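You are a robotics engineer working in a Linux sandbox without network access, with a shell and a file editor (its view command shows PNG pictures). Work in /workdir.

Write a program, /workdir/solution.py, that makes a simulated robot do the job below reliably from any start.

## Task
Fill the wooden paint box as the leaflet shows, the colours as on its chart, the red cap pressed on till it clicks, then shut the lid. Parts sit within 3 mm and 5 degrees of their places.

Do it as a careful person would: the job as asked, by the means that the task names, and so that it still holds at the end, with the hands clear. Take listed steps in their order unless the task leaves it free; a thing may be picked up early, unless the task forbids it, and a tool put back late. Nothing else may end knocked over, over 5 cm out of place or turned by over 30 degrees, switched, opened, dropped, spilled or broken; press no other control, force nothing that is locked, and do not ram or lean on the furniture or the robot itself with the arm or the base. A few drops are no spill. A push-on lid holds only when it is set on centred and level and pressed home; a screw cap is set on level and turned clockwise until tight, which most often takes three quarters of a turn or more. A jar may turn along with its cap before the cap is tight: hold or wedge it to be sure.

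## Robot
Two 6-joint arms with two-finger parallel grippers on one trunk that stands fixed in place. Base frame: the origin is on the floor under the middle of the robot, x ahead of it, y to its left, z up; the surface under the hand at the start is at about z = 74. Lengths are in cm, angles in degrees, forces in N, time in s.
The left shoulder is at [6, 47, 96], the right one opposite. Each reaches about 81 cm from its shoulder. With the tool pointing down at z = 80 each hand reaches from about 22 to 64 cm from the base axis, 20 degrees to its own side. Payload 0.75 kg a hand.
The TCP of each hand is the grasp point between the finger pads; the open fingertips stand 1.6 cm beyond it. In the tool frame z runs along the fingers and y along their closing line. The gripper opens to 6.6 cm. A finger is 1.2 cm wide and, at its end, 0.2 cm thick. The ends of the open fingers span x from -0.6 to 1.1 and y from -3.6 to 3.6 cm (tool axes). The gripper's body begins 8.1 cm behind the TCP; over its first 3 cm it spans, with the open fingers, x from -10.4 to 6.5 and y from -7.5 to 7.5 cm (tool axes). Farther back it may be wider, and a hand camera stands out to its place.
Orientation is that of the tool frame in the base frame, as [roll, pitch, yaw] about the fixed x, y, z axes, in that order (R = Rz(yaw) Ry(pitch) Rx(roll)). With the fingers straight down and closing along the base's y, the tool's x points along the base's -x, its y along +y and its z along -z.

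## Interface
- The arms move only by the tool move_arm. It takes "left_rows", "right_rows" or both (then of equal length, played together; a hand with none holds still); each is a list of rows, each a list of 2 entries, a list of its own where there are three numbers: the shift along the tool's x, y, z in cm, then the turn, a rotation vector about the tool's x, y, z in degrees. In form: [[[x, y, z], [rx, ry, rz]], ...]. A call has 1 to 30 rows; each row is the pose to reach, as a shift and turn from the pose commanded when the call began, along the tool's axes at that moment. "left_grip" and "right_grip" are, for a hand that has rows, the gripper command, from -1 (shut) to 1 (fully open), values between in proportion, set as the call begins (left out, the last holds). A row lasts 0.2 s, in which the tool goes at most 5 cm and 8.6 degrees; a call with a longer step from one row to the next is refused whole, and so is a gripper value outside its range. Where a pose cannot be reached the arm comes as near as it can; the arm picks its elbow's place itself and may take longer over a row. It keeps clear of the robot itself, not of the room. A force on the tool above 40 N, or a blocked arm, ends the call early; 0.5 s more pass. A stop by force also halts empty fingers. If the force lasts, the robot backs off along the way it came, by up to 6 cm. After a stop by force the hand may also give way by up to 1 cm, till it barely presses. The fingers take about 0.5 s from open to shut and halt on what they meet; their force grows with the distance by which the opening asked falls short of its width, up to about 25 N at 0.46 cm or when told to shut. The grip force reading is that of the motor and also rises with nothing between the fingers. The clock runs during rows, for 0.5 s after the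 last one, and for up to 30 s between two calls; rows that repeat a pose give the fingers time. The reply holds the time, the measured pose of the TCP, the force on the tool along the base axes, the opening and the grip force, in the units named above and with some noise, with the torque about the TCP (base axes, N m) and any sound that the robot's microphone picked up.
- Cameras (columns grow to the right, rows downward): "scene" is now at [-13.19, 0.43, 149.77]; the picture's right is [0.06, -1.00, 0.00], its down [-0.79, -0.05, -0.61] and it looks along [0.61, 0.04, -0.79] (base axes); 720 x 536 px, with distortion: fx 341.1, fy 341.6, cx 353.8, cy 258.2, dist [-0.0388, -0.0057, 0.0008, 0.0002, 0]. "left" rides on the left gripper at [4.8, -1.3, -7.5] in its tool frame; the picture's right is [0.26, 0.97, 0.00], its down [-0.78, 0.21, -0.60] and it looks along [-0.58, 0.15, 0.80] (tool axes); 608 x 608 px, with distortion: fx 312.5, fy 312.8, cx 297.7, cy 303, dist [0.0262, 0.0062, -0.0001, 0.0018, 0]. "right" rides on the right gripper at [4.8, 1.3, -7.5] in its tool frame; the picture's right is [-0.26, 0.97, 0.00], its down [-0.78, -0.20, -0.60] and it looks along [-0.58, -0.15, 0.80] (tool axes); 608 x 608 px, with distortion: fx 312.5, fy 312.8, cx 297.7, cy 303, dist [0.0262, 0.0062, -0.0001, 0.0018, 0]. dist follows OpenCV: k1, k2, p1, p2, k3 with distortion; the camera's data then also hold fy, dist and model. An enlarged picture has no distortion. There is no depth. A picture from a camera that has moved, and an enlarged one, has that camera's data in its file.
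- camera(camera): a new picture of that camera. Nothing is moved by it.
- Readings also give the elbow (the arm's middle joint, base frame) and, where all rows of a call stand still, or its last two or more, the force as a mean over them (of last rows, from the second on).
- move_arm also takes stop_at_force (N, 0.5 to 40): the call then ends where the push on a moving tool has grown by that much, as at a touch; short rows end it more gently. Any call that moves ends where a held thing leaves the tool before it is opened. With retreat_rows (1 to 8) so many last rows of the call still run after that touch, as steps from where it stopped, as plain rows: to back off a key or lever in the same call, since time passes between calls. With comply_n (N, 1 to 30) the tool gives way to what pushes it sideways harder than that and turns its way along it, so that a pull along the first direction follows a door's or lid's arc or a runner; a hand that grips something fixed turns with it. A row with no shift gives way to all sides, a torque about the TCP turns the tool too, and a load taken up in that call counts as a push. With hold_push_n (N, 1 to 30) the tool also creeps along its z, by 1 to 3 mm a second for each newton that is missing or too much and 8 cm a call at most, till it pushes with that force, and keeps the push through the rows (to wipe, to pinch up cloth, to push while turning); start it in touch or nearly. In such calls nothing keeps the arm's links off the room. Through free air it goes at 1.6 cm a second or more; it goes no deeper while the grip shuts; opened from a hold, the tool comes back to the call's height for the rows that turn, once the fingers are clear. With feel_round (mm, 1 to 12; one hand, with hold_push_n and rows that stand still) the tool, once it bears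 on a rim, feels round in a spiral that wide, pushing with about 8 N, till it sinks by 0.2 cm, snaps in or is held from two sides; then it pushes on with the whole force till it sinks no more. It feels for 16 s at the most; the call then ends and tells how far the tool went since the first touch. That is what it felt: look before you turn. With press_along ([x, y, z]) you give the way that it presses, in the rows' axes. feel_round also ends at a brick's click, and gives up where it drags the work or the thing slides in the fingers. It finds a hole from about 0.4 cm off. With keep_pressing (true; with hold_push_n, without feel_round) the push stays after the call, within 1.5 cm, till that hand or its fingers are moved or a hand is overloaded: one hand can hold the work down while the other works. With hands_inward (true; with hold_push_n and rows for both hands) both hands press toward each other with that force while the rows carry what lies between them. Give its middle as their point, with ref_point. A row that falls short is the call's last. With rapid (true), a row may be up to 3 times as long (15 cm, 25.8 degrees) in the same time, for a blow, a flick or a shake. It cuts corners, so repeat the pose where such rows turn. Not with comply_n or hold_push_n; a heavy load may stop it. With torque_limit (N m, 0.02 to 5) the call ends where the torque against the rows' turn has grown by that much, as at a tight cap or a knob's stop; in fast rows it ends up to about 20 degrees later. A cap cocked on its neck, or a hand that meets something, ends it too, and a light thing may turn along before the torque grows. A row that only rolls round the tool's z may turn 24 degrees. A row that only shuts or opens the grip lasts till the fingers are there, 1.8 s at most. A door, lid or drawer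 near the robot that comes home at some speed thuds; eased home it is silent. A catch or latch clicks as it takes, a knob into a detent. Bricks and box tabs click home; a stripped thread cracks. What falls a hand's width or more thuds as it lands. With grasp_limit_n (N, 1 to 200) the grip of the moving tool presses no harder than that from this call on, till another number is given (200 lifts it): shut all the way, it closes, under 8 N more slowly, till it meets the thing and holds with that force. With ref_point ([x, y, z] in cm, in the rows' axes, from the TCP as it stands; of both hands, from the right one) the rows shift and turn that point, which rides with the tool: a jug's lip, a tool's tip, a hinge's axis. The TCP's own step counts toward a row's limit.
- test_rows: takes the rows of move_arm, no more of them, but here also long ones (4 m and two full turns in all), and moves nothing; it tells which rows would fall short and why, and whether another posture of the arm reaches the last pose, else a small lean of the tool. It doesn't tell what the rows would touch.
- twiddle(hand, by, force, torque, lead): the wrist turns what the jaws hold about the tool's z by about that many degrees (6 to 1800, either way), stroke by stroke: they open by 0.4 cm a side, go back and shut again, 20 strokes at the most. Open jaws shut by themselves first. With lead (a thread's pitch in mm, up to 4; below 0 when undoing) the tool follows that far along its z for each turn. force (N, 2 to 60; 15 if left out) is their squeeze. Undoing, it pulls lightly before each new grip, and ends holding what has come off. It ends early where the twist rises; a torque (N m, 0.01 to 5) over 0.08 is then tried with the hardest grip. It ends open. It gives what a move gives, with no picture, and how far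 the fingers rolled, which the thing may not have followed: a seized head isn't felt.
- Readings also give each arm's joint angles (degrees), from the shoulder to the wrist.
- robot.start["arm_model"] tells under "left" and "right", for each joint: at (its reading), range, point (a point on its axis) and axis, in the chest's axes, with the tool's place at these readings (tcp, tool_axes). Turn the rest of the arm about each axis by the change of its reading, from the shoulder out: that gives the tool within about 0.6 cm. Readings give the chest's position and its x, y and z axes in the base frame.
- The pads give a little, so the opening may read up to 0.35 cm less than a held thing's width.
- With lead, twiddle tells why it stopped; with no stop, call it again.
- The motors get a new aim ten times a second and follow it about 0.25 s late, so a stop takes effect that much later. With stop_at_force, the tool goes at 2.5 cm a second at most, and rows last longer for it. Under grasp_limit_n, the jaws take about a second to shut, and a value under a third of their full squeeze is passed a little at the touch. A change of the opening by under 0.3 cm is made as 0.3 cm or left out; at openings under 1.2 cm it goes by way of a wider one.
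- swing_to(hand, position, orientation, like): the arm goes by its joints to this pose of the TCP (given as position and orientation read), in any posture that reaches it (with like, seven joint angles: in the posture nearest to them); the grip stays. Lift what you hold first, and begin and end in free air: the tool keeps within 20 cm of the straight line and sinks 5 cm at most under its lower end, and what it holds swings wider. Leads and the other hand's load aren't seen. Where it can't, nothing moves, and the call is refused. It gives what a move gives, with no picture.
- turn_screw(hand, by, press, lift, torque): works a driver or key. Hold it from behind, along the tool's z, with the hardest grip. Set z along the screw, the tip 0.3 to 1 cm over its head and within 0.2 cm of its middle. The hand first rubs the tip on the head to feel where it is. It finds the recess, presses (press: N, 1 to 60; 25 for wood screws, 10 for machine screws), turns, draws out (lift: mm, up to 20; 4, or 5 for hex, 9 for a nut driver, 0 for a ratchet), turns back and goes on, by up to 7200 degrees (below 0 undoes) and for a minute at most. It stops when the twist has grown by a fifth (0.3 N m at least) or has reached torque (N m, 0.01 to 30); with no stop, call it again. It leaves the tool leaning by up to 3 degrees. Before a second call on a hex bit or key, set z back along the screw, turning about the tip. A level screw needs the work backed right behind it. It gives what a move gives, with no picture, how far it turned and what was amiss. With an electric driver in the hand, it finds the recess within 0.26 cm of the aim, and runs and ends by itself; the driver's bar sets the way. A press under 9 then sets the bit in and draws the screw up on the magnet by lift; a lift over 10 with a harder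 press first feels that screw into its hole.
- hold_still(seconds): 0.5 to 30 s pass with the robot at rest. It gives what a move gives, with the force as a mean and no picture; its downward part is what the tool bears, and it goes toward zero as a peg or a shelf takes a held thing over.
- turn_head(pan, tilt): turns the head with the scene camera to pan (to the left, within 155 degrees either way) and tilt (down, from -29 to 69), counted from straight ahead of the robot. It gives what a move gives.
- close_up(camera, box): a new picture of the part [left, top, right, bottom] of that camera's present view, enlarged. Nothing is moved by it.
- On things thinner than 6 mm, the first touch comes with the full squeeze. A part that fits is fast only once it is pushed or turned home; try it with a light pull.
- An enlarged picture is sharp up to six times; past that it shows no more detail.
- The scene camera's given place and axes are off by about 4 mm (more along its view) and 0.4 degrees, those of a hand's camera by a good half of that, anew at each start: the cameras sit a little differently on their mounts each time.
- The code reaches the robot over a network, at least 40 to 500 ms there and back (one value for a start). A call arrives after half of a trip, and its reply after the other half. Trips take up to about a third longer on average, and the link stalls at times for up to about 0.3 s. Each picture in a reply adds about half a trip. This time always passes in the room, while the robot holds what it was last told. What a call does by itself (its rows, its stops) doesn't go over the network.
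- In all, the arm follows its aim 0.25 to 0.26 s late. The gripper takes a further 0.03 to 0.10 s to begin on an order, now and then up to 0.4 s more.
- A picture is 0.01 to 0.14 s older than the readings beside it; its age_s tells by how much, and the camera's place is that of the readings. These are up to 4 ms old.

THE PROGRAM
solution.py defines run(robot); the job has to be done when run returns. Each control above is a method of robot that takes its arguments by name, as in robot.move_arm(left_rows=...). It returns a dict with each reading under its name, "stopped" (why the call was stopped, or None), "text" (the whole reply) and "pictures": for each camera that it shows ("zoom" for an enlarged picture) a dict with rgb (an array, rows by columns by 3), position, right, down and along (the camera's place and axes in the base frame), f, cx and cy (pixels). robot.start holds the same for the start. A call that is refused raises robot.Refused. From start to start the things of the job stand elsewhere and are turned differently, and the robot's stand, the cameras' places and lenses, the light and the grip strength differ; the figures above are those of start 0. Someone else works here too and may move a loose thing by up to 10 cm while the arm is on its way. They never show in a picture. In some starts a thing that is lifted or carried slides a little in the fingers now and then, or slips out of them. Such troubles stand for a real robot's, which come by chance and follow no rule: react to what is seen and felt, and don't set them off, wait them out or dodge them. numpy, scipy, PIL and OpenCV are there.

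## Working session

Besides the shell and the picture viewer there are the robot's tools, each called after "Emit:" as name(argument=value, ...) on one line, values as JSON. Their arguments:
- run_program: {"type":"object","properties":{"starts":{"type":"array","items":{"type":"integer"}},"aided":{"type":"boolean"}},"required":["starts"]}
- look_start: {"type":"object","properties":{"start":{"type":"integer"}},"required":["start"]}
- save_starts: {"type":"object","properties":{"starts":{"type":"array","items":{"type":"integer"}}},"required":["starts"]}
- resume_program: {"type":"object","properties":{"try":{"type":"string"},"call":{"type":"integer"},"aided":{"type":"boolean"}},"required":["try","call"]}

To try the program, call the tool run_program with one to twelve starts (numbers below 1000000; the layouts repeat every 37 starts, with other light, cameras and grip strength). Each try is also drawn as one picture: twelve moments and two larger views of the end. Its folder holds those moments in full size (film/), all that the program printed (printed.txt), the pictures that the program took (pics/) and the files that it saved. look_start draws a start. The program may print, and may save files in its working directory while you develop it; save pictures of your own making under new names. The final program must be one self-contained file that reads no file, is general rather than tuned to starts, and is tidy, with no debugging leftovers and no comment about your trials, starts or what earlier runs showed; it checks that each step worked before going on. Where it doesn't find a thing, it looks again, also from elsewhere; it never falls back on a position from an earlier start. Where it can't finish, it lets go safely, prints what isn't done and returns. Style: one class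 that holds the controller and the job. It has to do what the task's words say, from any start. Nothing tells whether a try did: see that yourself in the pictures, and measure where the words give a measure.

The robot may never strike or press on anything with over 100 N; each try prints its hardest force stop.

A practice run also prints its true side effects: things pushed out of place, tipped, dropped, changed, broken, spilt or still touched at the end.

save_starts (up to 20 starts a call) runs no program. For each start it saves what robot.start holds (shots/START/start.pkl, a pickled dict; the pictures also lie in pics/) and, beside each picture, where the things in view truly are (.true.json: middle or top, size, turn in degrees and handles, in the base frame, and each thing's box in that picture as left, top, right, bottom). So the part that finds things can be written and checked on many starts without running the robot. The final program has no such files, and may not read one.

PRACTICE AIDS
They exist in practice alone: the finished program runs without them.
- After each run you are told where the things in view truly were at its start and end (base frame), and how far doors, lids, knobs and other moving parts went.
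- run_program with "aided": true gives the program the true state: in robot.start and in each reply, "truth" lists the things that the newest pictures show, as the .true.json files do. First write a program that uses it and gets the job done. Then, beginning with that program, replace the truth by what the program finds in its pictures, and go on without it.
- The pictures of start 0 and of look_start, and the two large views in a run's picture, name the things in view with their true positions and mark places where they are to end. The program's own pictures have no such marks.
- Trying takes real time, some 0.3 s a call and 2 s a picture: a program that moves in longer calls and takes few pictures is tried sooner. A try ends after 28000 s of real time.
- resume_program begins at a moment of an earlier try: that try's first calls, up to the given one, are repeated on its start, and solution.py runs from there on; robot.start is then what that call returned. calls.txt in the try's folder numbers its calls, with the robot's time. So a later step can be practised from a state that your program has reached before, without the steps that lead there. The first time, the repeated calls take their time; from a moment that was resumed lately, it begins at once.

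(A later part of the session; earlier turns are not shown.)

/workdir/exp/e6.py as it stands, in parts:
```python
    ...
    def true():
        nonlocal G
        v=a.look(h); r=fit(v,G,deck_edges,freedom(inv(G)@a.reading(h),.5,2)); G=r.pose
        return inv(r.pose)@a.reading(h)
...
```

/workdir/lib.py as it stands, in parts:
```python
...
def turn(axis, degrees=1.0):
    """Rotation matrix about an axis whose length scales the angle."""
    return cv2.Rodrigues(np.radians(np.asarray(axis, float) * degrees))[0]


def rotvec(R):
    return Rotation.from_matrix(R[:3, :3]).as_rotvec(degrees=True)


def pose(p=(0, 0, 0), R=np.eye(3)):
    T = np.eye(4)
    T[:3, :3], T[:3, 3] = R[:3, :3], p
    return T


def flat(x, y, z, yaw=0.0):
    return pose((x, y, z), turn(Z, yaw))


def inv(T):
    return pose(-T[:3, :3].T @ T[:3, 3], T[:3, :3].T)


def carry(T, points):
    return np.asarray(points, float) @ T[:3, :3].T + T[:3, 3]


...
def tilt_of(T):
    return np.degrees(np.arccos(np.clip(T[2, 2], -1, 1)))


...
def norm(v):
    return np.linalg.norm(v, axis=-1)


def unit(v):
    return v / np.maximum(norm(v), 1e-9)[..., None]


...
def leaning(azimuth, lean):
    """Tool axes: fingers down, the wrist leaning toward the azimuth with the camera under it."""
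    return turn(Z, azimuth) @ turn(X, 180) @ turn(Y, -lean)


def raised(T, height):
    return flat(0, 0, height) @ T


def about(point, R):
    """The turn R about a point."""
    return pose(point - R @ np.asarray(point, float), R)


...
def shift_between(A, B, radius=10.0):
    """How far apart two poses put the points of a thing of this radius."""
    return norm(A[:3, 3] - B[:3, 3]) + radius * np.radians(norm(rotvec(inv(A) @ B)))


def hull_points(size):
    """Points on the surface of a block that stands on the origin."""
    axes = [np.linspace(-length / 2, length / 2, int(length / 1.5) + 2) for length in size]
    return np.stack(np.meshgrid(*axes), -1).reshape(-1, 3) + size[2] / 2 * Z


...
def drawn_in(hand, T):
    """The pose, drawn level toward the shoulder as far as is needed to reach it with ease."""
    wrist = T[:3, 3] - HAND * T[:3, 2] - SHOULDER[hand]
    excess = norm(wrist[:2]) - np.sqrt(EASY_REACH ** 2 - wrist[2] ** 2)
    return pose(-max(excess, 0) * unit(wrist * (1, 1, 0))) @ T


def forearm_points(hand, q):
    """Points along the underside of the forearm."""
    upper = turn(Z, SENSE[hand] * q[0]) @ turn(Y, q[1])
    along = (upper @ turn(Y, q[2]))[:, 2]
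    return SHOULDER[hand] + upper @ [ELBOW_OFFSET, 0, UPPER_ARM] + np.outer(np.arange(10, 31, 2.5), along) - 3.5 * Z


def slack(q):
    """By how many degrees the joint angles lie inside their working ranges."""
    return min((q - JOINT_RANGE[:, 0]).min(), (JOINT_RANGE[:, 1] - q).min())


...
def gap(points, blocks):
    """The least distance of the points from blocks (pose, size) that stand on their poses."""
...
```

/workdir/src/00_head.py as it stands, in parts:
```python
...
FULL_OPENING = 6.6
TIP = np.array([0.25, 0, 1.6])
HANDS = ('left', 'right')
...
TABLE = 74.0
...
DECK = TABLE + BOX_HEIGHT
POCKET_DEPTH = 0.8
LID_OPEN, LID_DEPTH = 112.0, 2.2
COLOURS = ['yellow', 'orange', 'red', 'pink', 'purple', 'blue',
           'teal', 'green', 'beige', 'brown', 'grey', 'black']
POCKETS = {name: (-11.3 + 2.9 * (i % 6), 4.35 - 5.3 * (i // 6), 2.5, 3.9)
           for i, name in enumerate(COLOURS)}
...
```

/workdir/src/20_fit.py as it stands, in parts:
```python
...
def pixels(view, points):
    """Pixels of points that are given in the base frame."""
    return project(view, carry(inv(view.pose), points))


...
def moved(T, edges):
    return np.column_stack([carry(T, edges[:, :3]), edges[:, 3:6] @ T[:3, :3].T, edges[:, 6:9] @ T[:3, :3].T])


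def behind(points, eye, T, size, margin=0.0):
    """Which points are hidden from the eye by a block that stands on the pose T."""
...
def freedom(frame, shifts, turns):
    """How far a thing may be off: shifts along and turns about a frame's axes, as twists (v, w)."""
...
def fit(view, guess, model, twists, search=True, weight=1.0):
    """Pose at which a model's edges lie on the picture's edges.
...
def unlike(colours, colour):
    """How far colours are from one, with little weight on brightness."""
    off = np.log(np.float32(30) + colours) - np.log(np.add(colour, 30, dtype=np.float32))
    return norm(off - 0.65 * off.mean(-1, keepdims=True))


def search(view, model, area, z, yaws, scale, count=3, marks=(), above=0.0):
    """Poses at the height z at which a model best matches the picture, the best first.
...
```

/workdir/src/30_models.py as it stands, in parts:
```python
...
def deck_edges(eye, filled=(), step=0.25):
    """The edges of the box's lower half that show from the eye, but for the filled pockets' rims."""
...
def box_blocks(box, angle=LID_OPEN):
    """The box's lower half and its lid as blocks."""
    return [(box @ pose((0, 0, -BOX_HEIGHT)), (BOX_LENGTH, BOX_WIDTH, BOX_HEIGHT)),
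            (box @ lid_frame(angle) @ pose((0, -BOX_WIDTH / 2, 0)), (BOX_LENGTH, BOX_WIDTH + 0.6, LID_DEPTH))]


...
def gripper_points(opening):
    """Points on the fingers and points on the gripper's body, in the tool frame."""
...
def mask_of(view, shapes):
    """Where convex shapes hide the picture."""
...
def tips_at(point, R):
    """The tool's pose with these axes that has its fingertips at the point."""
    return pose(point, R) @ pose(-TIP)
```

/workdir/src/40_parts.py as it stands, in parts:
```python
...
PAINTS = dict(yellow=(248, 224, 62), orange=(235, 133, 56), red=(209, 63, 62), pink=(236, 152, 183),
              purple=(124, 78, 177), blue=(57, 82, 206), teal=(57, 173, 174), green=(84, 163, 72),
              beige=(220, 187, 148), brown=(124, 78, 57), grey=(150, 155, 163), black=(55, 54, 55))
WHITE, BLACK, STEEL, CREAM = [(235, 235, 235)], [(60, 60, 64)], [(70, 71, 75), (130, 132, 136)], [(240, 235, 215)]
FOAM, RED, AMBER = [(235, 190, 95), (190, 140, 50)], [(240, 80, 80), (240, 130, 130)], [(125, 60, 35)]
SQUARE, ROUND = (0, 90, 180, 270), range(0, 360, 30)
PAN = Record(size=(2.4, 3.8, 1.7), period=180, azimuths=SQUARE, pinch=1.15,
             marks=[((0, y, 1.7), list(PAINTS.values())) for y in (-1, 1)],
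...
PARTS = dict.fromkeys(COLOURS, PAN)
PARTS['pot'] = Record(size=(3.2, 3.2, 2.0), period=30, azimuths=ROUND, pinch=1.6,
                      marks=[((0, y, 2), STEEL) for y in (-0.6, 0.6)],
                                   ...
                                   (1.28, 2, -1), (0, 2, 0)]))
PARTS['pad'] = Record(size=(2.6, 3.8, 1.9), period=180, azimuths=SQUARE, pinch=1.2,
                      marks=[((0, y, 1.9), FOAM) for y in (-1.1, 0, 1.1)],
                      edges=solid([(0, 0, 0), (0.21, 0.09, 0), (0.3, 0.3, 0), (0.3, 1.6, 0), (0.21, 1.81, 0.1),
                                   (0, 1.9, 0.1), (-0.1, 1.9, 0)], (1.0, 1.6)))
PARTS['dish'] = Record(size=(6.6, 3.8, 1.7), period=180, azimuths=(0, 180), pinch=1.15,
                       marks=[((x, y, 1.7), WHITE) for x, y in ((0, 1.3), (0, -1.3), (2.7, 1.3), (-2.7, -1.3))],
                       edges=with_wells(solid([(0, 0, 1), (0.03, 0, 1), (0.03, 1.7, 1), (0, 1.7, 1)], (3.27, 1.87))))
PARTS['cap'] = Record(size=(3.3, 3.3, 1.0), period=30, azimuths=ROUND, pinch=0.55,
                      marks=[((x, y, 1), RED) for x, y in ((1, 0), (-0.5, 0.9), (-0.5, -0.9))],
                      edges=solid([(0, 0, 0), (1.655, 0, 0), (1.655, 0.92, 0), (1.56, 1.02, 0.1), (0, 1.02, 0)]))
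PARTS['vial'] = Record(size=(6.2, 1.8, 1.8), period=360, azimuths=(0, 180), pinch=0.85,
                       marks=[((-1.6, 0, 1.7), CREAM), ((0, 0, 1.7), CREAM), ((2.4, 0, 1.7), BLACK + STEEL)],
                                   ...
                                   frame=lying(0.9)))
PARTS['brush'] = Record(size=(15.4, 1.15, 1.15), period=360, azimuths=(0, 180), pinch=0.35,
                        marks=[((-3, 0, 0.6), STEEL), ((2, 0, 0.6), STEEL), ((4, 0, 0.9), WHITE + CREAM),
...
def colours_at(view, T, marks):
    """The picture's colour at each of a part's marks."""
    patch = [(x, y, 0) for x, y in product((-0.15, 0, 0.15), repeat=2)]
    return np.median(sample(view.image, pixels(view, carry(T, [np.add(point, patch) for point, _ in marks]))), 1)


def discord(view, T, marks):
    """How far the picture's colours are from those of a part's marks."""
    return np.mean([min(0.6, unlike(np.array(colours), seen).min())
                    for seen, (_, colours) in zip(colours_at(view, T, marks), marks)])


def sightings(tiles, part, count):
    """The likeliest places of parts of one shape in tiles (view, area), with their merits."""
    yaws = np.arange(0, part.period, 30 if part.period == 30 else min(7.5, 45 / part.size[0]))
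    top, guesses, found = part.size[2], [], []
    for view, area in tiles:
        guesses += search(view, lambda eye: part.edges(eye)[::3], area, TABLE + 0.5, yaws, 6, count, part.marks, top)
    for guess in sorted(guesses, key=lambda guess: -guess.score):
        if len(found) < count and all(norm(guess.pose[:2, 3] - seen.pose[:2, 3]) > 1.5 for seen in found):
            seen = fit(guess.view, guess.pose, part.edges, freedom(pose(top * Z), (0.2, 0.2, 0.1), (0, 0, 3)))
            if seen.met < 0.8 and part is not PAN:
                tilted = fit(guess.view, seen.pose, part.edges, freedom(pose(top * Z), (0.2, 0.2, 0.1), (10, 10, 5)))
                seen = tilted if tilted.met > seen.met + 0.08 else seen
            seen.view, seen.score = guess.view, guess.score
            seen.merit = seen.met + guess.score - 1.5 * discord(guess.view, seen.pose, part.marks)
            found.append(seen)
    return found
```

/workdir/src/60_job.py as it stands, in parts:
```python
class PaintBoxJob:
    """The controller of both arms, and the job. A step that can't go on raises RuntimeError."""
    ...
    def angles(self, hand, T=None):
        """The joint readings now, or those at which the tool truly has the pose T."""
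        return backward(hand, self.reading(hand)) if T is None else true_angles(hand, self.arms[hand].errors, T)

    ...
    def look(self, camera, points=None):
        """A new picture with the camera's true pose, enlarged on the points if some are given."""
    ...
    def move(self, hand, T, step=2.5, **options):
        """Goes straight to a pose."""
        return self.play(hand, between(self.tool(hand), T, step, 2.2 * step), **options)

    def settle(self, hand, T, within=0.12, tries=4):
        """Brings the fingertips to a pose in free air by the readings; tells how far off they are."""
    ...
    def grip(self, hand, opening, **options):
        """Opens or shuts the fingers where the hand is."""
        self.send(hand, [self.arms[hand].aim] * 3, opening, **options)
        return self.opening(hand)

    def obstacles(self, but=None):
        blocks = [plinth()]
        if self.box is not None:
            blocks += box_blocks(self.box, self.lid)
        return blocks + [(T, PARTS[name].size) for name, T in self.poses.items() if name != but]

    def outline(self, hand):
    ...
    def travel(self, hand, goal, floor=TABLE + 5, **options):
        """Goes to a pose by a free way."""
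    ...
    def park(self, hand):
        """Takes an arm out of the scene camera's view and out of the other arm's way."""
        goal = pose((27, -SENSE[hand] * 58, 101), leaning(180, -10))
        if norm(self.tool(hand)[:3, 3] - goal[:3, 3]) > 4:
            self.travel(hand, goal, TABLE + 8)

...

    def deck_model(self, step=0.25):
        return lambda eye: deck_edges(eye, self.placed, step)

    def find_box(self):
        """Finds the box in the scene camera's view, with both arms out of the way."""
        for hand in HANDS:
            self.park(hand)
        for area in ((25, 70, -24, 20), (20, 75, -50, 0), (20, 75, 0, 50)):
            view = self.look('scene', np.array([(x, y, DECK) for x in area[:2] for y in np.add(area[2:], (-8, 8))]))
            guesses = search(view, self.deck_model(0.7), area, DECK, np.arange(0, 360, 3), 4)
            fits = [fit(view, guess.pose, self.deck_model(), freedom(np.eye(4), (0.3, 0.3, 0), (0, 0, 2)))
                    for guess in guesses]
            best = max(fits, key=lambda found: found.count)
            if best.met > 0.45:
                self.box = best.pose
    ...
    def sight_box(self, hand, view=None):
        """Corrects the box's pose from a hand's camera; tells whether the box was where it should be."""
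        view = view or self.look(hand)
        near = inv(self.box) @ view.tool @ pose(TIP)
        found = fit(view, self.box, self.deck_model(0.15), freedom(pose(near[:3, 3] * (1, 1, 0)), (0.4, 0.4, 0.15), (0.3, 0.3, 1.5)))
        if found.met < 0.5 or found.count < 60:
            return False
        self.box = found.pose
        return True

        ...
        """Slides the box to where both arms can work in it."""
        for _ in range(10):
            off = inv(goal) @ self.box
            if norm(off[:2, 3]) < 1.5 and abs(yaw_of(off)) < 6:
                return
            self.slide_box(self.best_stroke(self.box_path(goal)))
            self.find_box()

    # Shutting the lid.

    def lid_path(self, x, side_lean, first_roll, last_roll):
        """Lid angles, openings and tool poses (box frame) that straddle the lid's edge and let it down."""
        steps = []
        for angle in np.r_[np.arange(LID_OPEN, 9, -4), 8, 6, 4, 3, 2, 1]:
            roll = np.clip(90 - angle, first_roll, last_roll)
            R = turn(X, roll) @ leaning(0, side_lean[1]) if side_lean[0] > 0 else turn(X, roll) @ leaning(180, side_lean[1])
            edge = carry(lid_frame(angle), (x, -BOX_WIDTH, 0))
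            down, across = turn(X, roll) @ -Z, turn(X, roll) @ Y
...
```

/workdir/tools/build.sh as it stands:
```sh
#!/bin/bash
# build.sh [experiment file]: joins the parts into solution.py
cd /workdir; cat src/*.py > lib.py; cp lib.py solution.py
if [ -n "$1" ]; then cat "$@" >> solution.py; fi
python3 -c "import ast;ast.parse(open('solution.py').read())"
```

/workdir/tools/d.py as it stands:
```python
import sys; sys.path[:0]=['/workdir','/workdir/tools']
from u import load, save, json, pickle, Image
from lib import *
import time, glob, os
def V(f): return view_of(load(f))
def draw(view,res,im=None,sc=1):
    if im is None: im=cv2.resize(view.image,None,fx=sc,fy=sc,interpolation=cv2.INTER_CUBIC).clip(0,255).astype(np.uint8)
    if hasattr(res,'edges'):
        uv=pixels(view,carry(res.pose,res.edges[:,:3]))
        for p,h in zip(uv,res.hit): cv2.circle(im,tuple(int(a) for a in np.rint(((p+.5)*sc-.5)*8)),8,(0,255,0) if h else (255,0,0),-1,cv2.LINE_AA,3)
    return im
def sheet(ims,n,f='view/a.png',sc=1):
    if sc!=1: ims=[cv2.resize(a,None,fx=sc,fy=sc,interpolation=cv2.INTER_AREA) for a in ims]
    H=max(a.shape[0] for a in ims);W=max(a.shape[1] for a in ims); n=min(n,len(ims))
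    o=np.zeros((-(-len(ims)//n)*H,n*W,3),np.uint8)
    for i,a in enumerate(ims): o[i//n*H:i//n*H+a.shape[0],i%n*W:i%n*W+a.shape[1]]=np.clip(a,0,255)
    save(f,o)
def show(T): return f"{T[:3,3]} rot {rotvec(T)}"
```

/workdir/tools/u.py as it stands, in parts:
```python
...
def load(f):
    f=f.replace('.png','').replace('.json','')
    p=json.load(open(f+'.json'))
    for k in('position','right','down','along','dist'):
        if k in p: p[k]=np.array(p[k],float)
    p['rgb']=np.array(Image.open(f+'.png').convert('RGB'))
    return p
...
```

View /workdir/view/a.png

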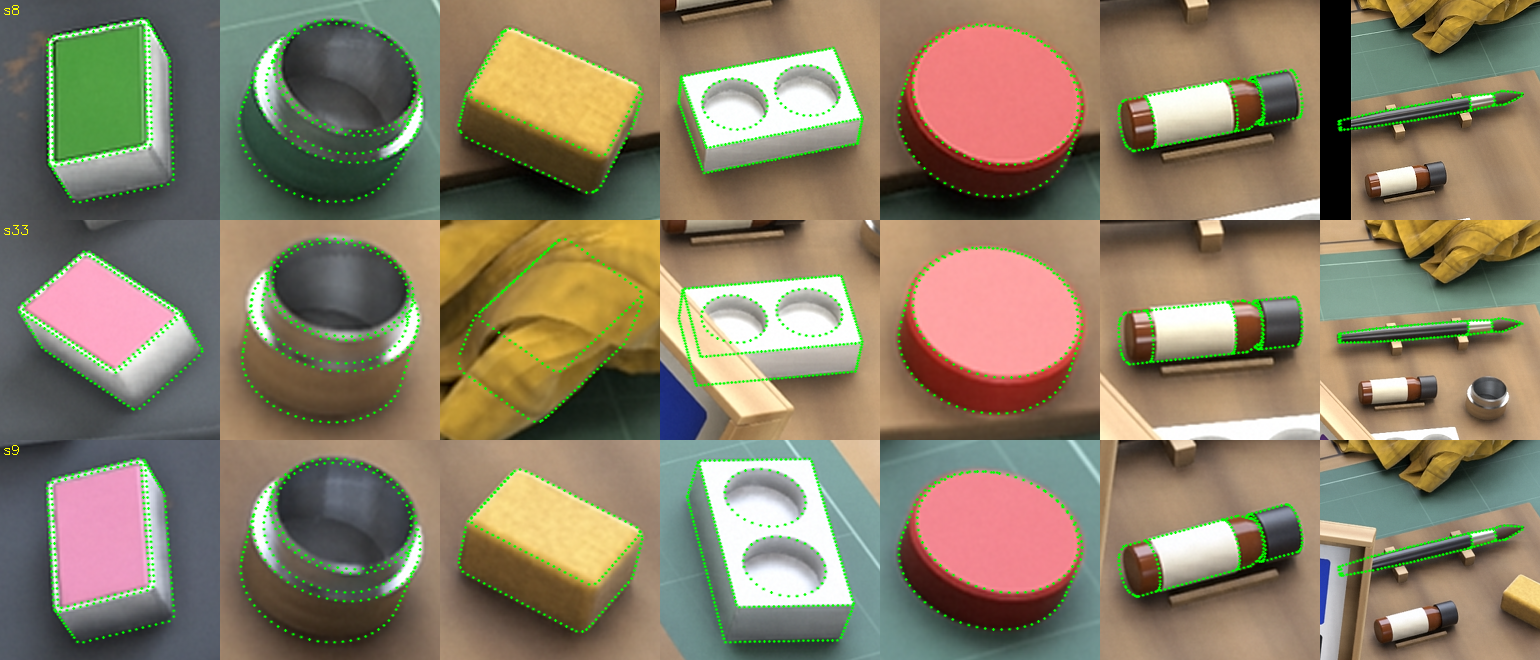

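```bash
cd /workdir; python3 - <<'E'
s=open('src/40_parts.py').read()
s=s.replace("FOAM, RED, AMBER = [(235, 190, 95), (190, 140, 50)], [(240, 80, 80), (240, 130, 130)], [(125, 60, 35)]",
"FOAM, RED = [(235, 190, 95), (250, 220, 135)], [(240, 80, 80), (240, 130, 130)]")
s=s.replace("SQUARE, ROUND = (0, 90, 180, 270), range(0, 360, 30)","SQUARE, ROUND = (0, 90, 180, 270), range(0, 360, 30)\nLEANS = np.arange(-135, 136, 7.5)")
s=s.replace("PAN = Record(size=(2.4, 3.8, 1.7), period=180, azimuths=SQUARE, pinch=1.15,","PAN = Record(size=(2.4, 3.8, 1.7), period=180, azimuths=SQUARE, pinch=1.25, force=200,")
s=s.replace("azimuths=ROUND, pinch=1.6,","azimuths=ROUND, pinch=1.15, force=200,")
s=s.replace("azimuths=SQUARE, pinch=1.2,\n","azimuths=SQUARE, pinch=1.15, force=4,\n")
s=s.replace("azimuths=(0, 180), pinch=1.15,","azimuths=(0, 180), pinch=1.15, force=200,")
s=s.replace("pinch=0.55,","pinch=0.5, force=200,").replace("pinch=0.85,","pinch=0.65, force=200,").replace("pinch=0.35,","pinch=0.3, force=200,")
s=s[:s.index('def sightings(')]+'''def leeway(part, shifts, tilt, yaw):
    """How far a part may be off, without the turn that a round one doesn't show."""
    turns = (tilt * (part.period != 360), tilt, yaw * (part.period != 30))
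    return freedom(pose(part.size[2] / 2 * Z), shifts, turns)


def sightings(tiles, part, count, taken):
    """The likeliest places of parts of one shape in tiles (view, area), but for the taken spots."""
    yaws = np.arange(0, part.period, 30 if part.period == 30 else min(7.5, 45 / part.size[0]))
    guesses, found, taken = [], [], list(taken)
    for view, area in tiles:
        guesses += search(view, lambda eye: part.edges(eye)[::3], area, TABLE + 0.5, yaws, 6, count, part.marks, part.size[2])
    for guess in sorted(guesses, key=lambda guess: -guess.score):
        if len(found) < count and all(norm(guess.pose[:2, 3] - spot) > 2 for spot in taken):
            view = guess.view
            seen = fit(view, guess.pose, part.edges, leeway(part, (0.2, 0.2, 0.1), 0, 3))
            if seen.met < 0.8:
                tilted = fit(view, seen.pose, part.edges, leeway(part, (0.2, 0.2, 0.1), 10, 5))
                seen = tilted if tilted.met > seen.met + 0.1 else seen
            seen.colour = colours_at(view, seen.pose, part.marks).mean(0)
            seen.merit = seen.met + guess.score - 1.5 * discord(view, seen.pose, part.marks)
            found.append(seen)
            taken.append(seen.pose[:2, 3])
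    return found


def grasp_of(part, azimuth, lean):
    """The tool's pose in a part's frame."""
    return tips_at(part.pinch * Z, leaning(azimuth, lean))


def width_in(part, grasp):
    """How wide a part is between the fingers."""
    return part.size[0] if part.period == 30 else part.size[np.abs(grasp[:3, 1]).argmax()]


def seat_of(name):
    """A part's pose in the box's frame once it is in its place."""
    if name == 'cap':
        return seat_of('pot') @ pose(POT_SHOULDER * Z)
    return pose((*POCKETS[name][:2], -POCKET_DEPTH))


def entry(name, corner, shift, depth, share=1.0):
    """A part's pose in the box's frame on its way in: one corner low and shifted outward."""
    part = PARTS[name]
    way = np.array([corner[0], corner[1] * (part.period != 360), 0.0])
    if part.period == 30:
        way = unit(way)
    slope = way * ENTRY_RISE / np.array([part.size[0], part.size[1], 1])
    low = way * part.size / 2
    tilt = turn(np.cross(Z, slope), np.degrees(share))
    return seat_of(name) @ pose(shift * way + (POCKET_DEPTH - depth) * Z) @ about(low, tilt)
'''
open('src/40_parts.py','w').write(s)
s=open('src/00_head.py').read()
s=s.replace("POCKET_DEPTH = 0.8\n","POCKET_DEPTH, ENTRY_RISE, POT_SHOULDER = 0.8, 0.4, 1.4\n")
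open('src/00_head.py','w').write(s)
s=open('src/60_job.py').read()
s=s.replace('''    def deck_model(self, step=0.25):
        return lambda eye: deck_edges(eye, self.placed, step)
''','''    def deck_model(self, step=0.25):
        """The edge model of the box's lower half with the parts that are in it."""
        def edges(eye):
            found = [deck_edges(eye, self.placed, step)]
            for name in self.placed:
                own = moved(seat_of(name), PARTS[name].edges(eye - seat_of(name)[:3, 3]))
                found.append(own[own[:, 2] > 0.1][::int(step / 0.05)])
            found = np.vstack(found)
            for name in self.placed:
                found = found[~behind(found[:, :3], eye, seat_of(name), PARTS[name].size, -0.15)]
            return found

        return edges
''')
s=s.replace('''        return blocks + [(T, PARTS[name].size) for name, T in self.poses.items() if name != but]
''','''        poses = {**self.poses, **{name: self.box @ seat_of(name) for name in self.placed}}
        return blocks + [(T, PARTS[name].size) for name, T in poses.items() if name != but]
''')
s=s.replace('''    # Shutting the lid.
''','''    # Finding the parts.

    def assign(self, tiles, names):
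        """Notes where these parts lie, as far as the tiles show them."""
        for name in names:
            self.poses.pop(name, None)
        for group in [[name for name in names if name in COLOURS]] + [[name] for name in names if name not in COLOURS]:
            if not group:
                continue
            taken = [T[:2, 3] for T, _ in self.obstacles()[3:]]
            found = sightings(tiles, PARTS[group[0]], len(group) + 3, taken)
            merits = np.array([[seen.merit - (1.5 * unlike(seen.colour, PAINTS[name]) if name in PAINTS else 0)
                                for seen in found] for name in group])
            for i, j in zip(*linear_sum_assignment(np.maximum(merits, 0.4), maximize=True)):
                if merits[i, j] > 0.45:
                    self.poses[group[i]] = found[j].pose

    def survey(self, names, area=None):
        """Looks for parts with the scene camera, all over the mat if no area is given."""
        self.find_box()
        front, back, right, left = area or (self.room.front - 3, self.room.front + 35, self.room.right - 35, self.room.left + 32)
        xs, ys = np.linspace(front, back, int((back - front) / 25) + 2), np.linspace(right, left, int((left - right) / 27) + 2)
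        lid, tiles = box_blocks(self.box)[1], []
        for near, far in zip(xs, xs[1:]):
            for start, end in zip(ys, ys[1:]):
                view = self.look('scene', np.array(list(product((near - 3, far + 3), (start - 3, end + 3), [DECK]))))
                view.hidden = mask_of(view, [carry(lid[0], hull_points(lid[1]))])
                tiles.append((view, (near, far, start, end)))
        self.assign(tiles, names)

    def look_at(self, hand, T, size, margin):
        """A hand camera's picture, enlarged on a block and a margin round it."""
        return self.look(hand, carry(raised(T, -margin / 2), hull_points(np.add(size, (2 * margin, 2 * margin, margin)))))

    def sight_part(self, hand, name, off):
        """Corrects a loose part's pose from a hand's camera; tells whether it lies about where it should."""
        part, guess = PARTS[name], self.poses[name]
        view = self.look_at(hand, guess, part.size, 0.6 + 2.5 * off)
        found = fit(view, guess, part.edges, leeway(part, off, 1, 8 * off))
        again = fit(view, found.pose, part.edges, leeway(part, 0.4 * off, 20 * off, 6 * off))
        found = again if again.met > found.met + 0.04 else found
        self.note('sight', name, view, found, guess)
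        if found.met < 0.5 or found.count < 30 or shift_between(guess, found.pose, 0) > 4 * off + 0.3:
            return False
        self.poses[name] = found.pose
        return True

    def note(self, *what):
        pass

    # Choosing how to take hold.

    def strain(self, hand, poses, points, blocks):
        """What speaks against these tool poses: joints near their ends, things near the gripper."""
        cost = 0.0
        for T in poses:
            q = self.angles(hand, T)
            if slack(q) < 2:
                return np.inf
            fingers, body = (carry(T, part) for part in points)
            wide = min(gap(np.vstack([body, forearm_points(hand, q)]), blocks), body[:, 2].min() - TABLE - 1)
            close = min(gap(fingers, blocks), fingers[:, 2].min() - TABLE)
            if wide < 0.3 or close < -0.15:
                return np.inf
            cost = max(cost, 6 * np.exp(-slack(q) / 8) + 4 * max(0, 1.3 - wide) + 12 * max(0, 0.35 - close))
        return cost

    def hold_costs(self, name, T=None):
        """The cost of each hold (hand, azimuth, lean) on a part that lies at T, or that goes into the box."""
        part, blocks = PARTS[name], self.obstacles(name)
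        costs = np.full((2, len(part.azimuths), len(LEANS)), np.inf)
        for (i, hand), (j, azimuth), (k, lean) in product(*map(enumerate, (HANDS, part.azimuths, LEANS))):
            grasp = grasp_of(part, azimuth, lean)
            tool = (self.box @ seat_of(name) if T is None else T) @ grasp
            if tool[2, 2] > -0.68 or abs(tool[2, 1]) > 0.55 or slack(self.angles(hand, raised(tool, 4))) < 0:
                continue
            if T is None:
                costs[i, j, k] = self.best_corner(hand, name, grasp)[0]
            else:
                costs[i, j, k] = self.strain(hand, [tool], gripper_points(width_in(part, grasp) + 0.9), blocks)
            costs[i, j, k] += (lean / 25) ** 2 / 2 + 6 * (1 + tool[2, 2])
        return costs

    def best_corner(self, hand, name, grasp):
        """The cost of taking a part into its place in this grasp, and the corner that should go first."""
        points, blocks = gripper_points(width_in(PARTS[name], grasp) + 0.2), self.obstacles(name)
        if name == 'cap':
            blocks = [block for block in blocks if block[1] is not PARTS['pot'].size]
            return self.strain(hand, [self.box @ seat_of(name) @ grasp], points, blocks), None
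        blocks.pop(1)
        return min((self.strain(hand, [self.box @ entry(name, corner, *stage) @ grasp
                                       for stage in ((-0.3, 0.3, 1), (0.05, 0.6, 0.5))], points, blocks), corner)
                   for corner in product((1, -1), repeat=2))

    def resting_places(self, name, count):
        """Poses on the bare mat, clear of the box, where a part may be put down on its way."""
        part, T, room, places = PARTS[name], self.poses[name], self.room, []
        attitudes = [np.eye(4)] + [pose(R=T)] * int(tilt_of(T) > 60)
        for _ in range(40 * count):
            x, y, yaw = self.random.uniform((room.front + 2, room.right, 0), (room.front + 30, room.left, 360))
            place = flat(x, y, TABLE, yaw) @ attitudes[len(places) % len(attitudes)]
            points = carry(place, hull_points(part.size))
            if (len(places) < count and gap(points, self.obstacles(name)) > 2.5 and points[:, 0].min() > room.front
                    and room.right + 1.5 < points[:, 1].min() and points[:, 1].max() < room.left - 1.5):
                places.append(raised(place, TABLE - points[:, 2].min()))
        return places

    def plan(self, name):
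        """The hand and grasp for a part, and where to put it down first if no grasp takes it into the box."""
        part, T = PARTS[name], self.poses[name]
        step = 360 // len(part.azimuths)

        def link(here, there):
            costs = np.array([np.roll(here, -yaw // step, 1) + there for yaw in range(0, 360, part.period)])
            return costs.min(), np.unravel_index(costs.argmin(), costs.shape)

        start, end = self.hold_costs(name, T), self.hold_costs(name)
        cost, choice, place = *link(start, end), None
        if cost > 16:
            places = self.resting_places(name, 30)
            tables = [self.hold_costs(name, place) for place in places]
            last = [link(table, end)[0] for table in tables]
            for table, spot, direct in zip(tables, places, last):
                onward = min([direct] + [link(table, other)[0] + 6 + rest for other, rest in zip(tables, last)])
                first, how = link(start, table)
                if first + 6 + onward < cost:
                    cost, choice, place = first + 6 + onward, how, spot
        if cost == np.inf:
            raise RuntimeError(f'no hold was found for the {name}')
        turned, hand, azimuth, lean = choice
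        self.poses[name] = T @ flat(0, 0, 0, turned * part.period)
        return Record(hand=HANDS[hand], grasp=grasp_of(part, part.azimuths[azimuth], LEANS[lean]), place=place, cost=cost)

    # Taking a part and putting it in.

    def take(self, name, hand, grasp):
        """Picks a part up that a first look from close by has found."""
        part, arm = PARTS[name], self.arms[hand]
        width = width_in(part, grasp)
        blocks = self.obstacles(name)
        opening = max((gap(carry(self.poses[name] @ grasp, gripper_points(width + 2 * play)[0]), blocks) + 0.01 * play
                       if play < 0.4 else min(play, gap(carry(self.poses[name] @ grasp, gripper_points(width + 2 * play)[0]), blocks)),
                       width + 2 * play) for play in (0.45, 0.6, 0.8))[1]
        self.move(hand, raised(self.poses[name] @ grasp, 1.6), opening=opening)
        if not self.sight_part(hand, name, 0.15):
            raise RuntimeError(f'the {name} has moved')
        goal = self.poses[name] @ grasp
        self.settle(hand, raised(goal, 1.0), 0.2, 2)
        self.move(hand, goal, 0.5)
        if self.settle(hand, goal, 0.15, 2) > 0.4:
            raise RuntimeError(f'the fingers did not get round the {name}')
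        held = inv(self.tool(hand)) @ self.poses[name]
        self.note('grip', name, inv(goal) @ self.tool(hand))
        if not width - 1.0 < self.grip(hand, 0, grasp_limit_n=part.force) < width + 0.3:
            self.grip(hand, opening)
            raise RuntimeError(f'the {name} was not gripped')
        closing = inv(grasp)[:3, :3] @ (inv(held)[:3, 1] if part.period == 30 else grasp[:3, 1])
        square = turn(np.cross(held[:3, :3] @ grasp[:3, 1], Y), 57.3 * (part.period != 30))
        held = about(TIP, square) @ held
        arm.load, arm.grasp = name, inv(pose(-carry(held, part.pinch * Z)[1] * Y) @ held)
        del self.poses[name]
        if self.move(hand, drawn_in(hand, raised(self.tool(hand), 3)), 1.0):
            raise RuntimeError(f'the {name} was lost')

    def sight_load(self, hand, view):
        """Measures how the held part sits in the fingers."""
        arm, part = self.arms[hand], PARTS[self.arms[hand].load]
        guess = view.tool @ inv(arm.grasp)
        found = fit(view, guess, part.edges, leeway(part, 0.08, 2, 1))
        if found.met < 0.7:
            slid = fit(view, guess, part.edges, leeway(part, 0.3, 8, 4))
            found = slid if slid.met > found.met + 0.08 else found
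        self.note('load', arm.load, view, found, guess)
        if found.met < 0.4:
            raise RuntimeError(f'the {arm.load} does not sit in the fingers as it should')
        arm.grasp = inv(found.pose) @ view.tool

    def sight_pocket(self, hand):
        """Measures the held part and the box round its place in one picture."""
        arm = self.arms[hand]
        size = PARTS[arm.load].size
        view = self.look_at(hand, self.box @ seat_of(arm.load), size, 3.5)
        self.sight_load(hand, view)
        view.hidden = np.maximum(view.hidden, mask_of(view, [carry(view.tool @ inv(arm.grasp), hull_points(size))]))
        if not self.sight_box(hand, view):
            raise RuntimeError('the box is not where it was')

    def let_go(self, hand, play):
        """Opens the fingers a little, with no push left on them, and lifts the hand off."""
        arm = self.arms[hand]
        name, self.poses[arm.load] = arm.load, self.tool(hand) @ inv(arm.grasp)
        arm.trim[:] = 0
        self.move(hand, self.tool(hand))
        self.grip(hand, width_in(PARTS[name], arm.grasp) + 2 * play)
        arm.load = None
        self.move(hand, raised(self.tool(hand), 1.2), 0.4)
        self.move(hand, drawn_in(hand, raised(self.tool(hand), 2.5)), opening=FULL_OPENING)

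    def insert(self, hand):
        """Puts the held part into its pocket: one corner goes in and is pushed home, and the rest follows."""
        arm, name = self.arms[hand], self.arms[hand].load
        cost, corner = self.best_corner(hand, name, arm.grasp)

        def tool(*stage):
            return self.box @ entry(name, corner, *stage) @ arm.grasp

        def depth():
            return -carry(inv(self.box) @ self.tool(hand) @ inv(arm.grasp), hull_points(PARTS[name].size))[:, 2].min()

        self.travel(hand, tool(-0.3, -1.8), TABLE + 4)
        for _ in range(3):
            self.sight_pocket(hand)
            self.settle(hand, tool(-0.3, -0.3), 0.15, 3)
            self.note('stage', name, hand, 'above', corner)
            self.move(hand, tool(-0.3, 0.35), 0.3)
            self.note('stage', name, hand, 'enter', corner)
            self.move(hand, tool(0.35, 0.4), 0.2)
            self.note('stage', name, hand, 'push', corner)
            self.move(hand, tool(0.35, 0.85, 0.4), 0.2)
            self.note('stage', name, hand, 'seat', corner)
            if depth() > 0.55:
                return self.let_go(hand, 0.25)
            self.move(hand, raised(self.tool(hand), 1.5), 0.6)
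        raise RuntimeError(f'the {name} does not go into its pocket')

    def seated(self, hand, name):
        """Looks whether a part sits in its place."""
        part, seat = PARTS[name], seat_of(name)
        view = self.look_at(hand, self.box @ seat, part.size, 3.5)
        if not self.sight_box(hand, view):
            raise RuntimeError('the box is not where it was')

        def upper(eye):
            edges = part.edges(eye)
            return edges[edges[:, 2] + seat[2, 3] > 0.1]

        found = fit(view, self.box @ seat, upper, leeway(part, 0.15, 4, 2))
        self.note('seated', name, view, found, self.box @ seat)
        off = inv(self.box @ seat) @ found.pose
        self.poses[name] = found.pose
        return found.met > 0.5 and norm(off[:3, 3]) < 0.25 and norm(rotvec(off)) < 4

    def fetch(self, name):
        """Takes a part to its place in the box."""
        plan = self.plan(name)
        self.note('plan', name, plan)
        self.park(HANDS[plan.hand == 'left'])
        self.travel(plan.hand, raised(self.poses[name] @ plan.grasp, 4), TABLE + 4, opening=FULL_OPENING)
        if not self.sight_part(plan.hand, name, 0.5):
            raise RuntimeError(f'the {name} is not where it was')
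        self.take(name, plan.hand, plan.grasp)
        self.insert(plan.hand)
        if not self.seated(plan.hand, name):
            raise RuntimeError(f'the {name} does not sit in its place')
        self.placed.append(name)
        del self.poses[name]

    # Shutting the lid.
''')
s=s.replace('''        found = fit(view, self.box, self.deck_model(0.15), freedom(pose(near[:3, 3] * (1, 1, 0)), (0.4, 0.4, 0.15), (0.3, 0.3, 1.5)))
''','''        found = fit(view, self.box, self.deck_model(0.15), freedom(pose(near[:3, 3] * (1, 1, 0)), (0.4, 0.4, 0.15), (0.3, 0.3, 1.5)))
        self.note('box', 'box', view, found, self.box)
''')
open('src/60_job.py','w').write(s)
E
cat > exp/common.py <<'E'

import pickle, time, base64, zlib
np.set_printoptions(precision=2,suppress=True,linewidth=200)
def show(T): return f"{T[:3,3]} {np.round(rotvec(T),1)}"
class J(PaintBoxJob):
    n=0
    def truth(s,name):
        t=[t for t in s.state.get('truth',[]) if name in t['name']]
        return t[0] if t else None
    def t(s): return s.state['clock']
    def dump(s,f):
        pickle.dump({k:v for k,v in vars(s).items() if k not in('robot','state','lenses','log')},open(f,'wb'))
    def say(s,*a):
        open('log.txt','a').write(f"{s.t():6.1f} #{s.n} "+' '.join(str(x) for x in a)+'\n')
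    def call(s,control,**a):
        r=PaintBoxJob.call(s,control,**a); s.n+=1
        if r.get('stopped'): s.say('STOP',control,r['stopped'])
        if r.get('sound'): s.say('SOUND',r['sound'])
        return r
    def note(s,kind,name,*a):
        if kind in('sight','load','box','seated'):
            view,f,guess=a; d=inv(guess)@f.pose
            s.say(kind,name,show(d),'met %.2f n %d'%(f.met,f.count))
            im=view.image.clip(0,255).astype(np.uint8)[...,::-1].copy()
            if hasattr(f,'edges'):
                for p,h in zip(pixels(view,carry(f.pose,f.edges[:,:3])),f.hit): cv2.circle(im,tuple(int(x) for x in np.rint(p*8)),10,(0,255,0) if h else (0,0,255),-1,cv2.LINE_AA,3)
            cv2.imwrite(f'n{s.n:04d}_{kind}_{name}.jpg',im)
        elif kind=='stage':
            hand,what,corner=a; T=inv(s.box)@s.tool(hand)@inv(s.arms[hand].grasp); d=inv(seat_of(name))@T
            low=np.r_[corner or (0,0),0]*PARTS[name].size/2
            s.say(what,name,corner,'corner',carry(d,low)-low-[0,0,.8],'rot',np.round(rotvec(d),1),'F',s.state[hand+'_contact_force'],'w',s.opening(hand))
        elif kind=='plan':
            p=a[0]; g=p.grasp; s.say('PLAN',name,p.hand,'az %.0f lean %.0f'%(np.degrees(np.arctan2(g[1,1],g[0,1]))+90,np.degrees(np.arcsin(g[2,0]))),'cost %.1f'%p.cost,'stage',None if p.place is None else p.place[:2,3])
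        elif kind=='grip': s.say(kind,name,show(a[0]))
        else: s.say(kind,name,*a)
def resumed(robot,blob):
    st=dict(robot.start); pics={}
    for c in ('scene','left','right'): r=robot.camera(camera=c); pics[c]=r['pictures'][c]
    st.update(r); st['pictures']=pics
    class R:
        start=st
        def __getattr__(s,k): return getattr(robot,k)
    j=J(R()); vars(j).update(pickle.loads(zlib.decompress(base64.b64decode(blob))))
    return j
E
cat > tools/blob.sh <<'E'
#!/bin/bash
# blob.sh state.pkl -> exp/blob.py
python3 -c "
import sys,zlib,base64
print('BLOB='+repr(base64.b64encode(zlib.compress(open('$1','rb').read())).decode()))" > /workdir/exp/blob.py
E
chmod +x tools/blob.sh; tools/blob.sh runs/017_start8/state.pkl
cat > exp/e10.py <<'E'
def run(robot):
    j=resumed(robot,BLOB); j.survey(list(PARTS))
    for k,T in j.poses.items(): j.say(k,show(T))
    for name in COLOURS[:4]:
        for _ in range(2):
            try: j.fetch(name); break
            except RuntimeError as e:
                j.say('ERR',e); print(e)
                for h in HANDS:
                    if j.arms[h].load: return
                    j.move(h,drawn_in(h,raised(j.tool(h),3)))
                j.survey([name])
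        j.dump(f'state_{j.n}.pkl')
E
tools/build.sh exp/common.py exp/blob.py exp/e10.py
cat > /tmp/t3.py <<'E'
import sys; sys.path.insert(0,'/workdir/tools')
from d import *
def job(s):
    class R: start=pickle.load(open(f'shots/{s}/start.pkl','rb'))
    return PaintBoxJob(R)
KEY=dict(mixing='dish',lifting='pad',water='pot')
def truth(s):
    out={}
    for t in json.load(open(f'shots/{s}/pics/000_scene.true.json'))['things']:
        n=t['name'].split()[0]; n=KEY.get(n,n)
        out[n]=flat(*t['centre'][:2],t['foot_top_z'][0],t['yaw'])
    return out
if __name__=='__main__':
    j=job(8); vars(j).update(pickle.load(open('runs/017_start8/state.pkl','rb'))); j.poses=truth(8); del j.poses['wooden']
    for n in COLOURS+['pot','pad','dish']:
        t=time.time(); p=j.plan(n); g=p.grasp
        print(n,p.hand,'az %.0f lean %.0f'%(np.degrees(np.arctan2(g[1,1],g[0,1]))+90,np.degrees(np.arcsin(g[2,0]))),'%.1f'%p.cost,p.place is not None,j.best_corner(p.hand,n,g),'%.1f s'%(time.time()-t))
        j.placed.append(n); del j.poses[n]
E
python3 /tmp/t3.py
```

```text
yellow left az 270 lean -15 2.0 False (np.float64(0.28729698629189465), (1, -1)) 0.3 s
orange left az 270 lean -15 1.2 False (np.float64(0.34832448069881394), (1, -1)) 0.3 s
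red left az 270 lean -15 1.8 False (np.float64(0.44132184050998907), (1, -1)) 0.3 s
pink left az 90 lean 15 1.6 False (np.float64(0.6294730647630086), (1, -1)) 0.3 s
purple left az 90 lean 7 1.6 False (np.float64(1.2939740135426705), (1, -1)) 0.3 s
blue left az 90 lean 15 2.3 False (np.float64(1.0489077126406765), (1, -1)) 0.4 s
teal left az 270 lean 0 0.5 False (np.float64(0.21944980045137977), (-1, -1)) 0.4 s
green left az 180 lean 0 0.4 False (np.float64(0.22821989257551123), (-1, -1)) 0.4 s
beige left az 180 lean 0 0.6 False (np.float64(0.2742182586380386), (-1, -1)) 0.4 s
brown left az 180 lean 0 0.6 False (np.float64(0.3438081677228383), (-1, -1)) 0.4 s
grey left az 0 lean 7 0.7 False (np.float64(0.37163845892142083), (-1, -1)) 0.5 s
black left az 90 lean 7 0.9 False (np.float64(0.5174279186755889), (1, -1)) 0.5 s
pot right az 210 lean 7 0.7 False (np.float64(0.13727378876845125), (1, 1)) 1.7 s
pad right az 90 lean 7 0.5 False (np.float64(0.15601651294910981), (1, -1)) 0.5 s
dish right az 0 lean 7 4.1 False (np.float64(3.7262092367476782), (1, -1)) 0.1 s
```

```bash
cd /workdir; sed -i 's/np.degrees(np.arcsin(g\[2,0\]))/-np.degrees(np.arcsin(g[2,0]))/' exp/common.py /tmp/t3.py; tools/build.sh exp/common.py exp/blob.py exp/e10.py
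```

```text
(no output)
```

Emit:
resume_program(try="017_start8", call=66)

```text
start 8: the program crashed; ended at 210 s after 61 calls; force stops 0; side effects: wc orange is still touched; picture: runs/018_start8/film.png
truly, at the start (base frame, cm): wooden paint box middle [49.2, -0.9, 74.8], turned 115.0 degrees; yellow paint pan middle [32.2, 21.2, 75.2], turned -92.0 degrees; orange paint pan middle [45.6, 26.8, 75.2], turned -29.0 degrees; red paint pan middle [46.0, 21.2, 75.2], turned -88.0 degrees; pink paint pan middle [29.4, 38.9, 74.8], turned 87.0 degrees; purple paint pan middle [46.0, 32.8, 75.2], turned -95.0 degrees; blue paint pan middle [52.9, 32.8, 75.2], turned -86.0 degrees; teal paint pan middle [39.1, 27.0, 75.2], turned -88.0 degrees; green paint pan middle [39.1, 21.2, 75.2], turned -90.0 degrees; beige paint pan middle [52.9, 21.2, 75.2], turned -86.0 degrees; brown paint pan middle [54.2, 26.3, 75.2], turned -160.0 degrees; grey paint pan middle [41.5, 39.5, 74.8], turned 145.0 degrees; black paint pan middle [33.5, 29.6, 75.2], turned -150.0 degrees; mixing dish middle [40.0, -25.0, 75.6], turned -90.0 degrees; lifting pad middle [28.7, -28.3, 75.7], turned -43.0 degrees; water pot middle [30.2, -43.9, 75.0], turned -132.0 degrees
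truly, at the end (base frame, cm): wooden paint box middle [38.1, 0.2, 74.8], turned -120.0 degrees; yellow paint pan middle [47.5, 7.8, 75.7], turned 60.0 degrees; orange paint pan middle [46.0, 5.2, 76.7], turned 60.0 degrees; red paint pan middle [46.0, 21.2, 75.2], turned -88.0 degrees; pink paint pan middle [29.4, 38.9, 74.8], turned 87.0 degrees; purple paint pan middle [45.9, 32.8, 75.2], turned -95.0 degrees; blue paint pan middle [52.8, 32.8, 75.2], turned -86.0 degrees; teal paint pan middle [39.0, 27.0, 75.2], turned -88.0 degrees; green paint pan middle [39.1, 21.2, 75.2], turned -90.0 degrees; beige paint pan middle [52.9, 21.2, 75.2], turned -86.0 degrees; brown paint pan middle [54.2, 26.3, 75.2], turned -160.0 degrees; grey paint pan middle [41.5, 39.5, 74.8], turned 145.0 degrees; black paint pan middle [33.5, 29.6, 75.2], turned -150.0 degrees; mixing dish middle [40.0, -25.0, 75.6], turned -90.0 degrees; lifting pad middle [28.7, -28.3, 75.7], turned -43.0 degrees; water pot middle [30.2, -43.9, 75.0], turned -132.0 degrees
Traceback (most recent call last):
  File "solution.py", line 1443, in run
    try: j.fetch(name); break
         ~~~~~~~^^^^^^
  File "solution.py", line 1372, in fetch
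    self.insert(plan.hand)
    ~~~~~~~~~~~^^^^^^^^^^^
  File "solution.py", line 1333, in insert
    self.settle(hand, tool(-0.3, -0.3), 0.15, 3)
    ~~~~~~~~~~~^^^^^^^^^^^^^^^^^^^^^^^^^^^^^^^^^
  File "solution.py", line 848, in settle
    if off < within or attempt == tries or self.move(hand, T):
                                           ~~~~~~~~~^^^^^^^^^
  File "solution.py", line 840, in move
    return self.play(hand, between(self.tool(hand), T, step, 2.2 * step), **options)
           ~~~~~~~~~^^^^^^^^^^^^^^^^^^^^^^^^^^^^^^^^^^^^^^^^^^^^^^^^^^^^^^^^^^^^^^^^
  File "solution.py", line 836, in play
    return self.send(hand, aims, **options)
           ~~~~~~~~~^^^^^^^^^^^^^^^^^^^^^^^
  File "solution.py", line 818, in send
    options[f'{hand}_rows'] = [[T[:3, 3].tolist(), rotvec(T).tolist()] for T in steps]
                                                   ~~~~~~^^^
  File "solution.py", line 51, in rotvec
    return Rotation.from_matrix(R[:3, :3]).as_rotvec(degrees=True)
           ~~~~~~~~~~~~~~~~~~~~^^^^^^^^^^^
  File "scipy/spatial/transform/_rotation.pyx", line 1143, in scipy.spatial.transform._rotation.Rotation.from_matrix
ValueError: Non-positive determinant (left-handed or null coordinate frame) in rotation matrix 0: [[ 0. -0. -0.]
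 [-0.  0.  0.]
 [-0.  0.  0.]].
```

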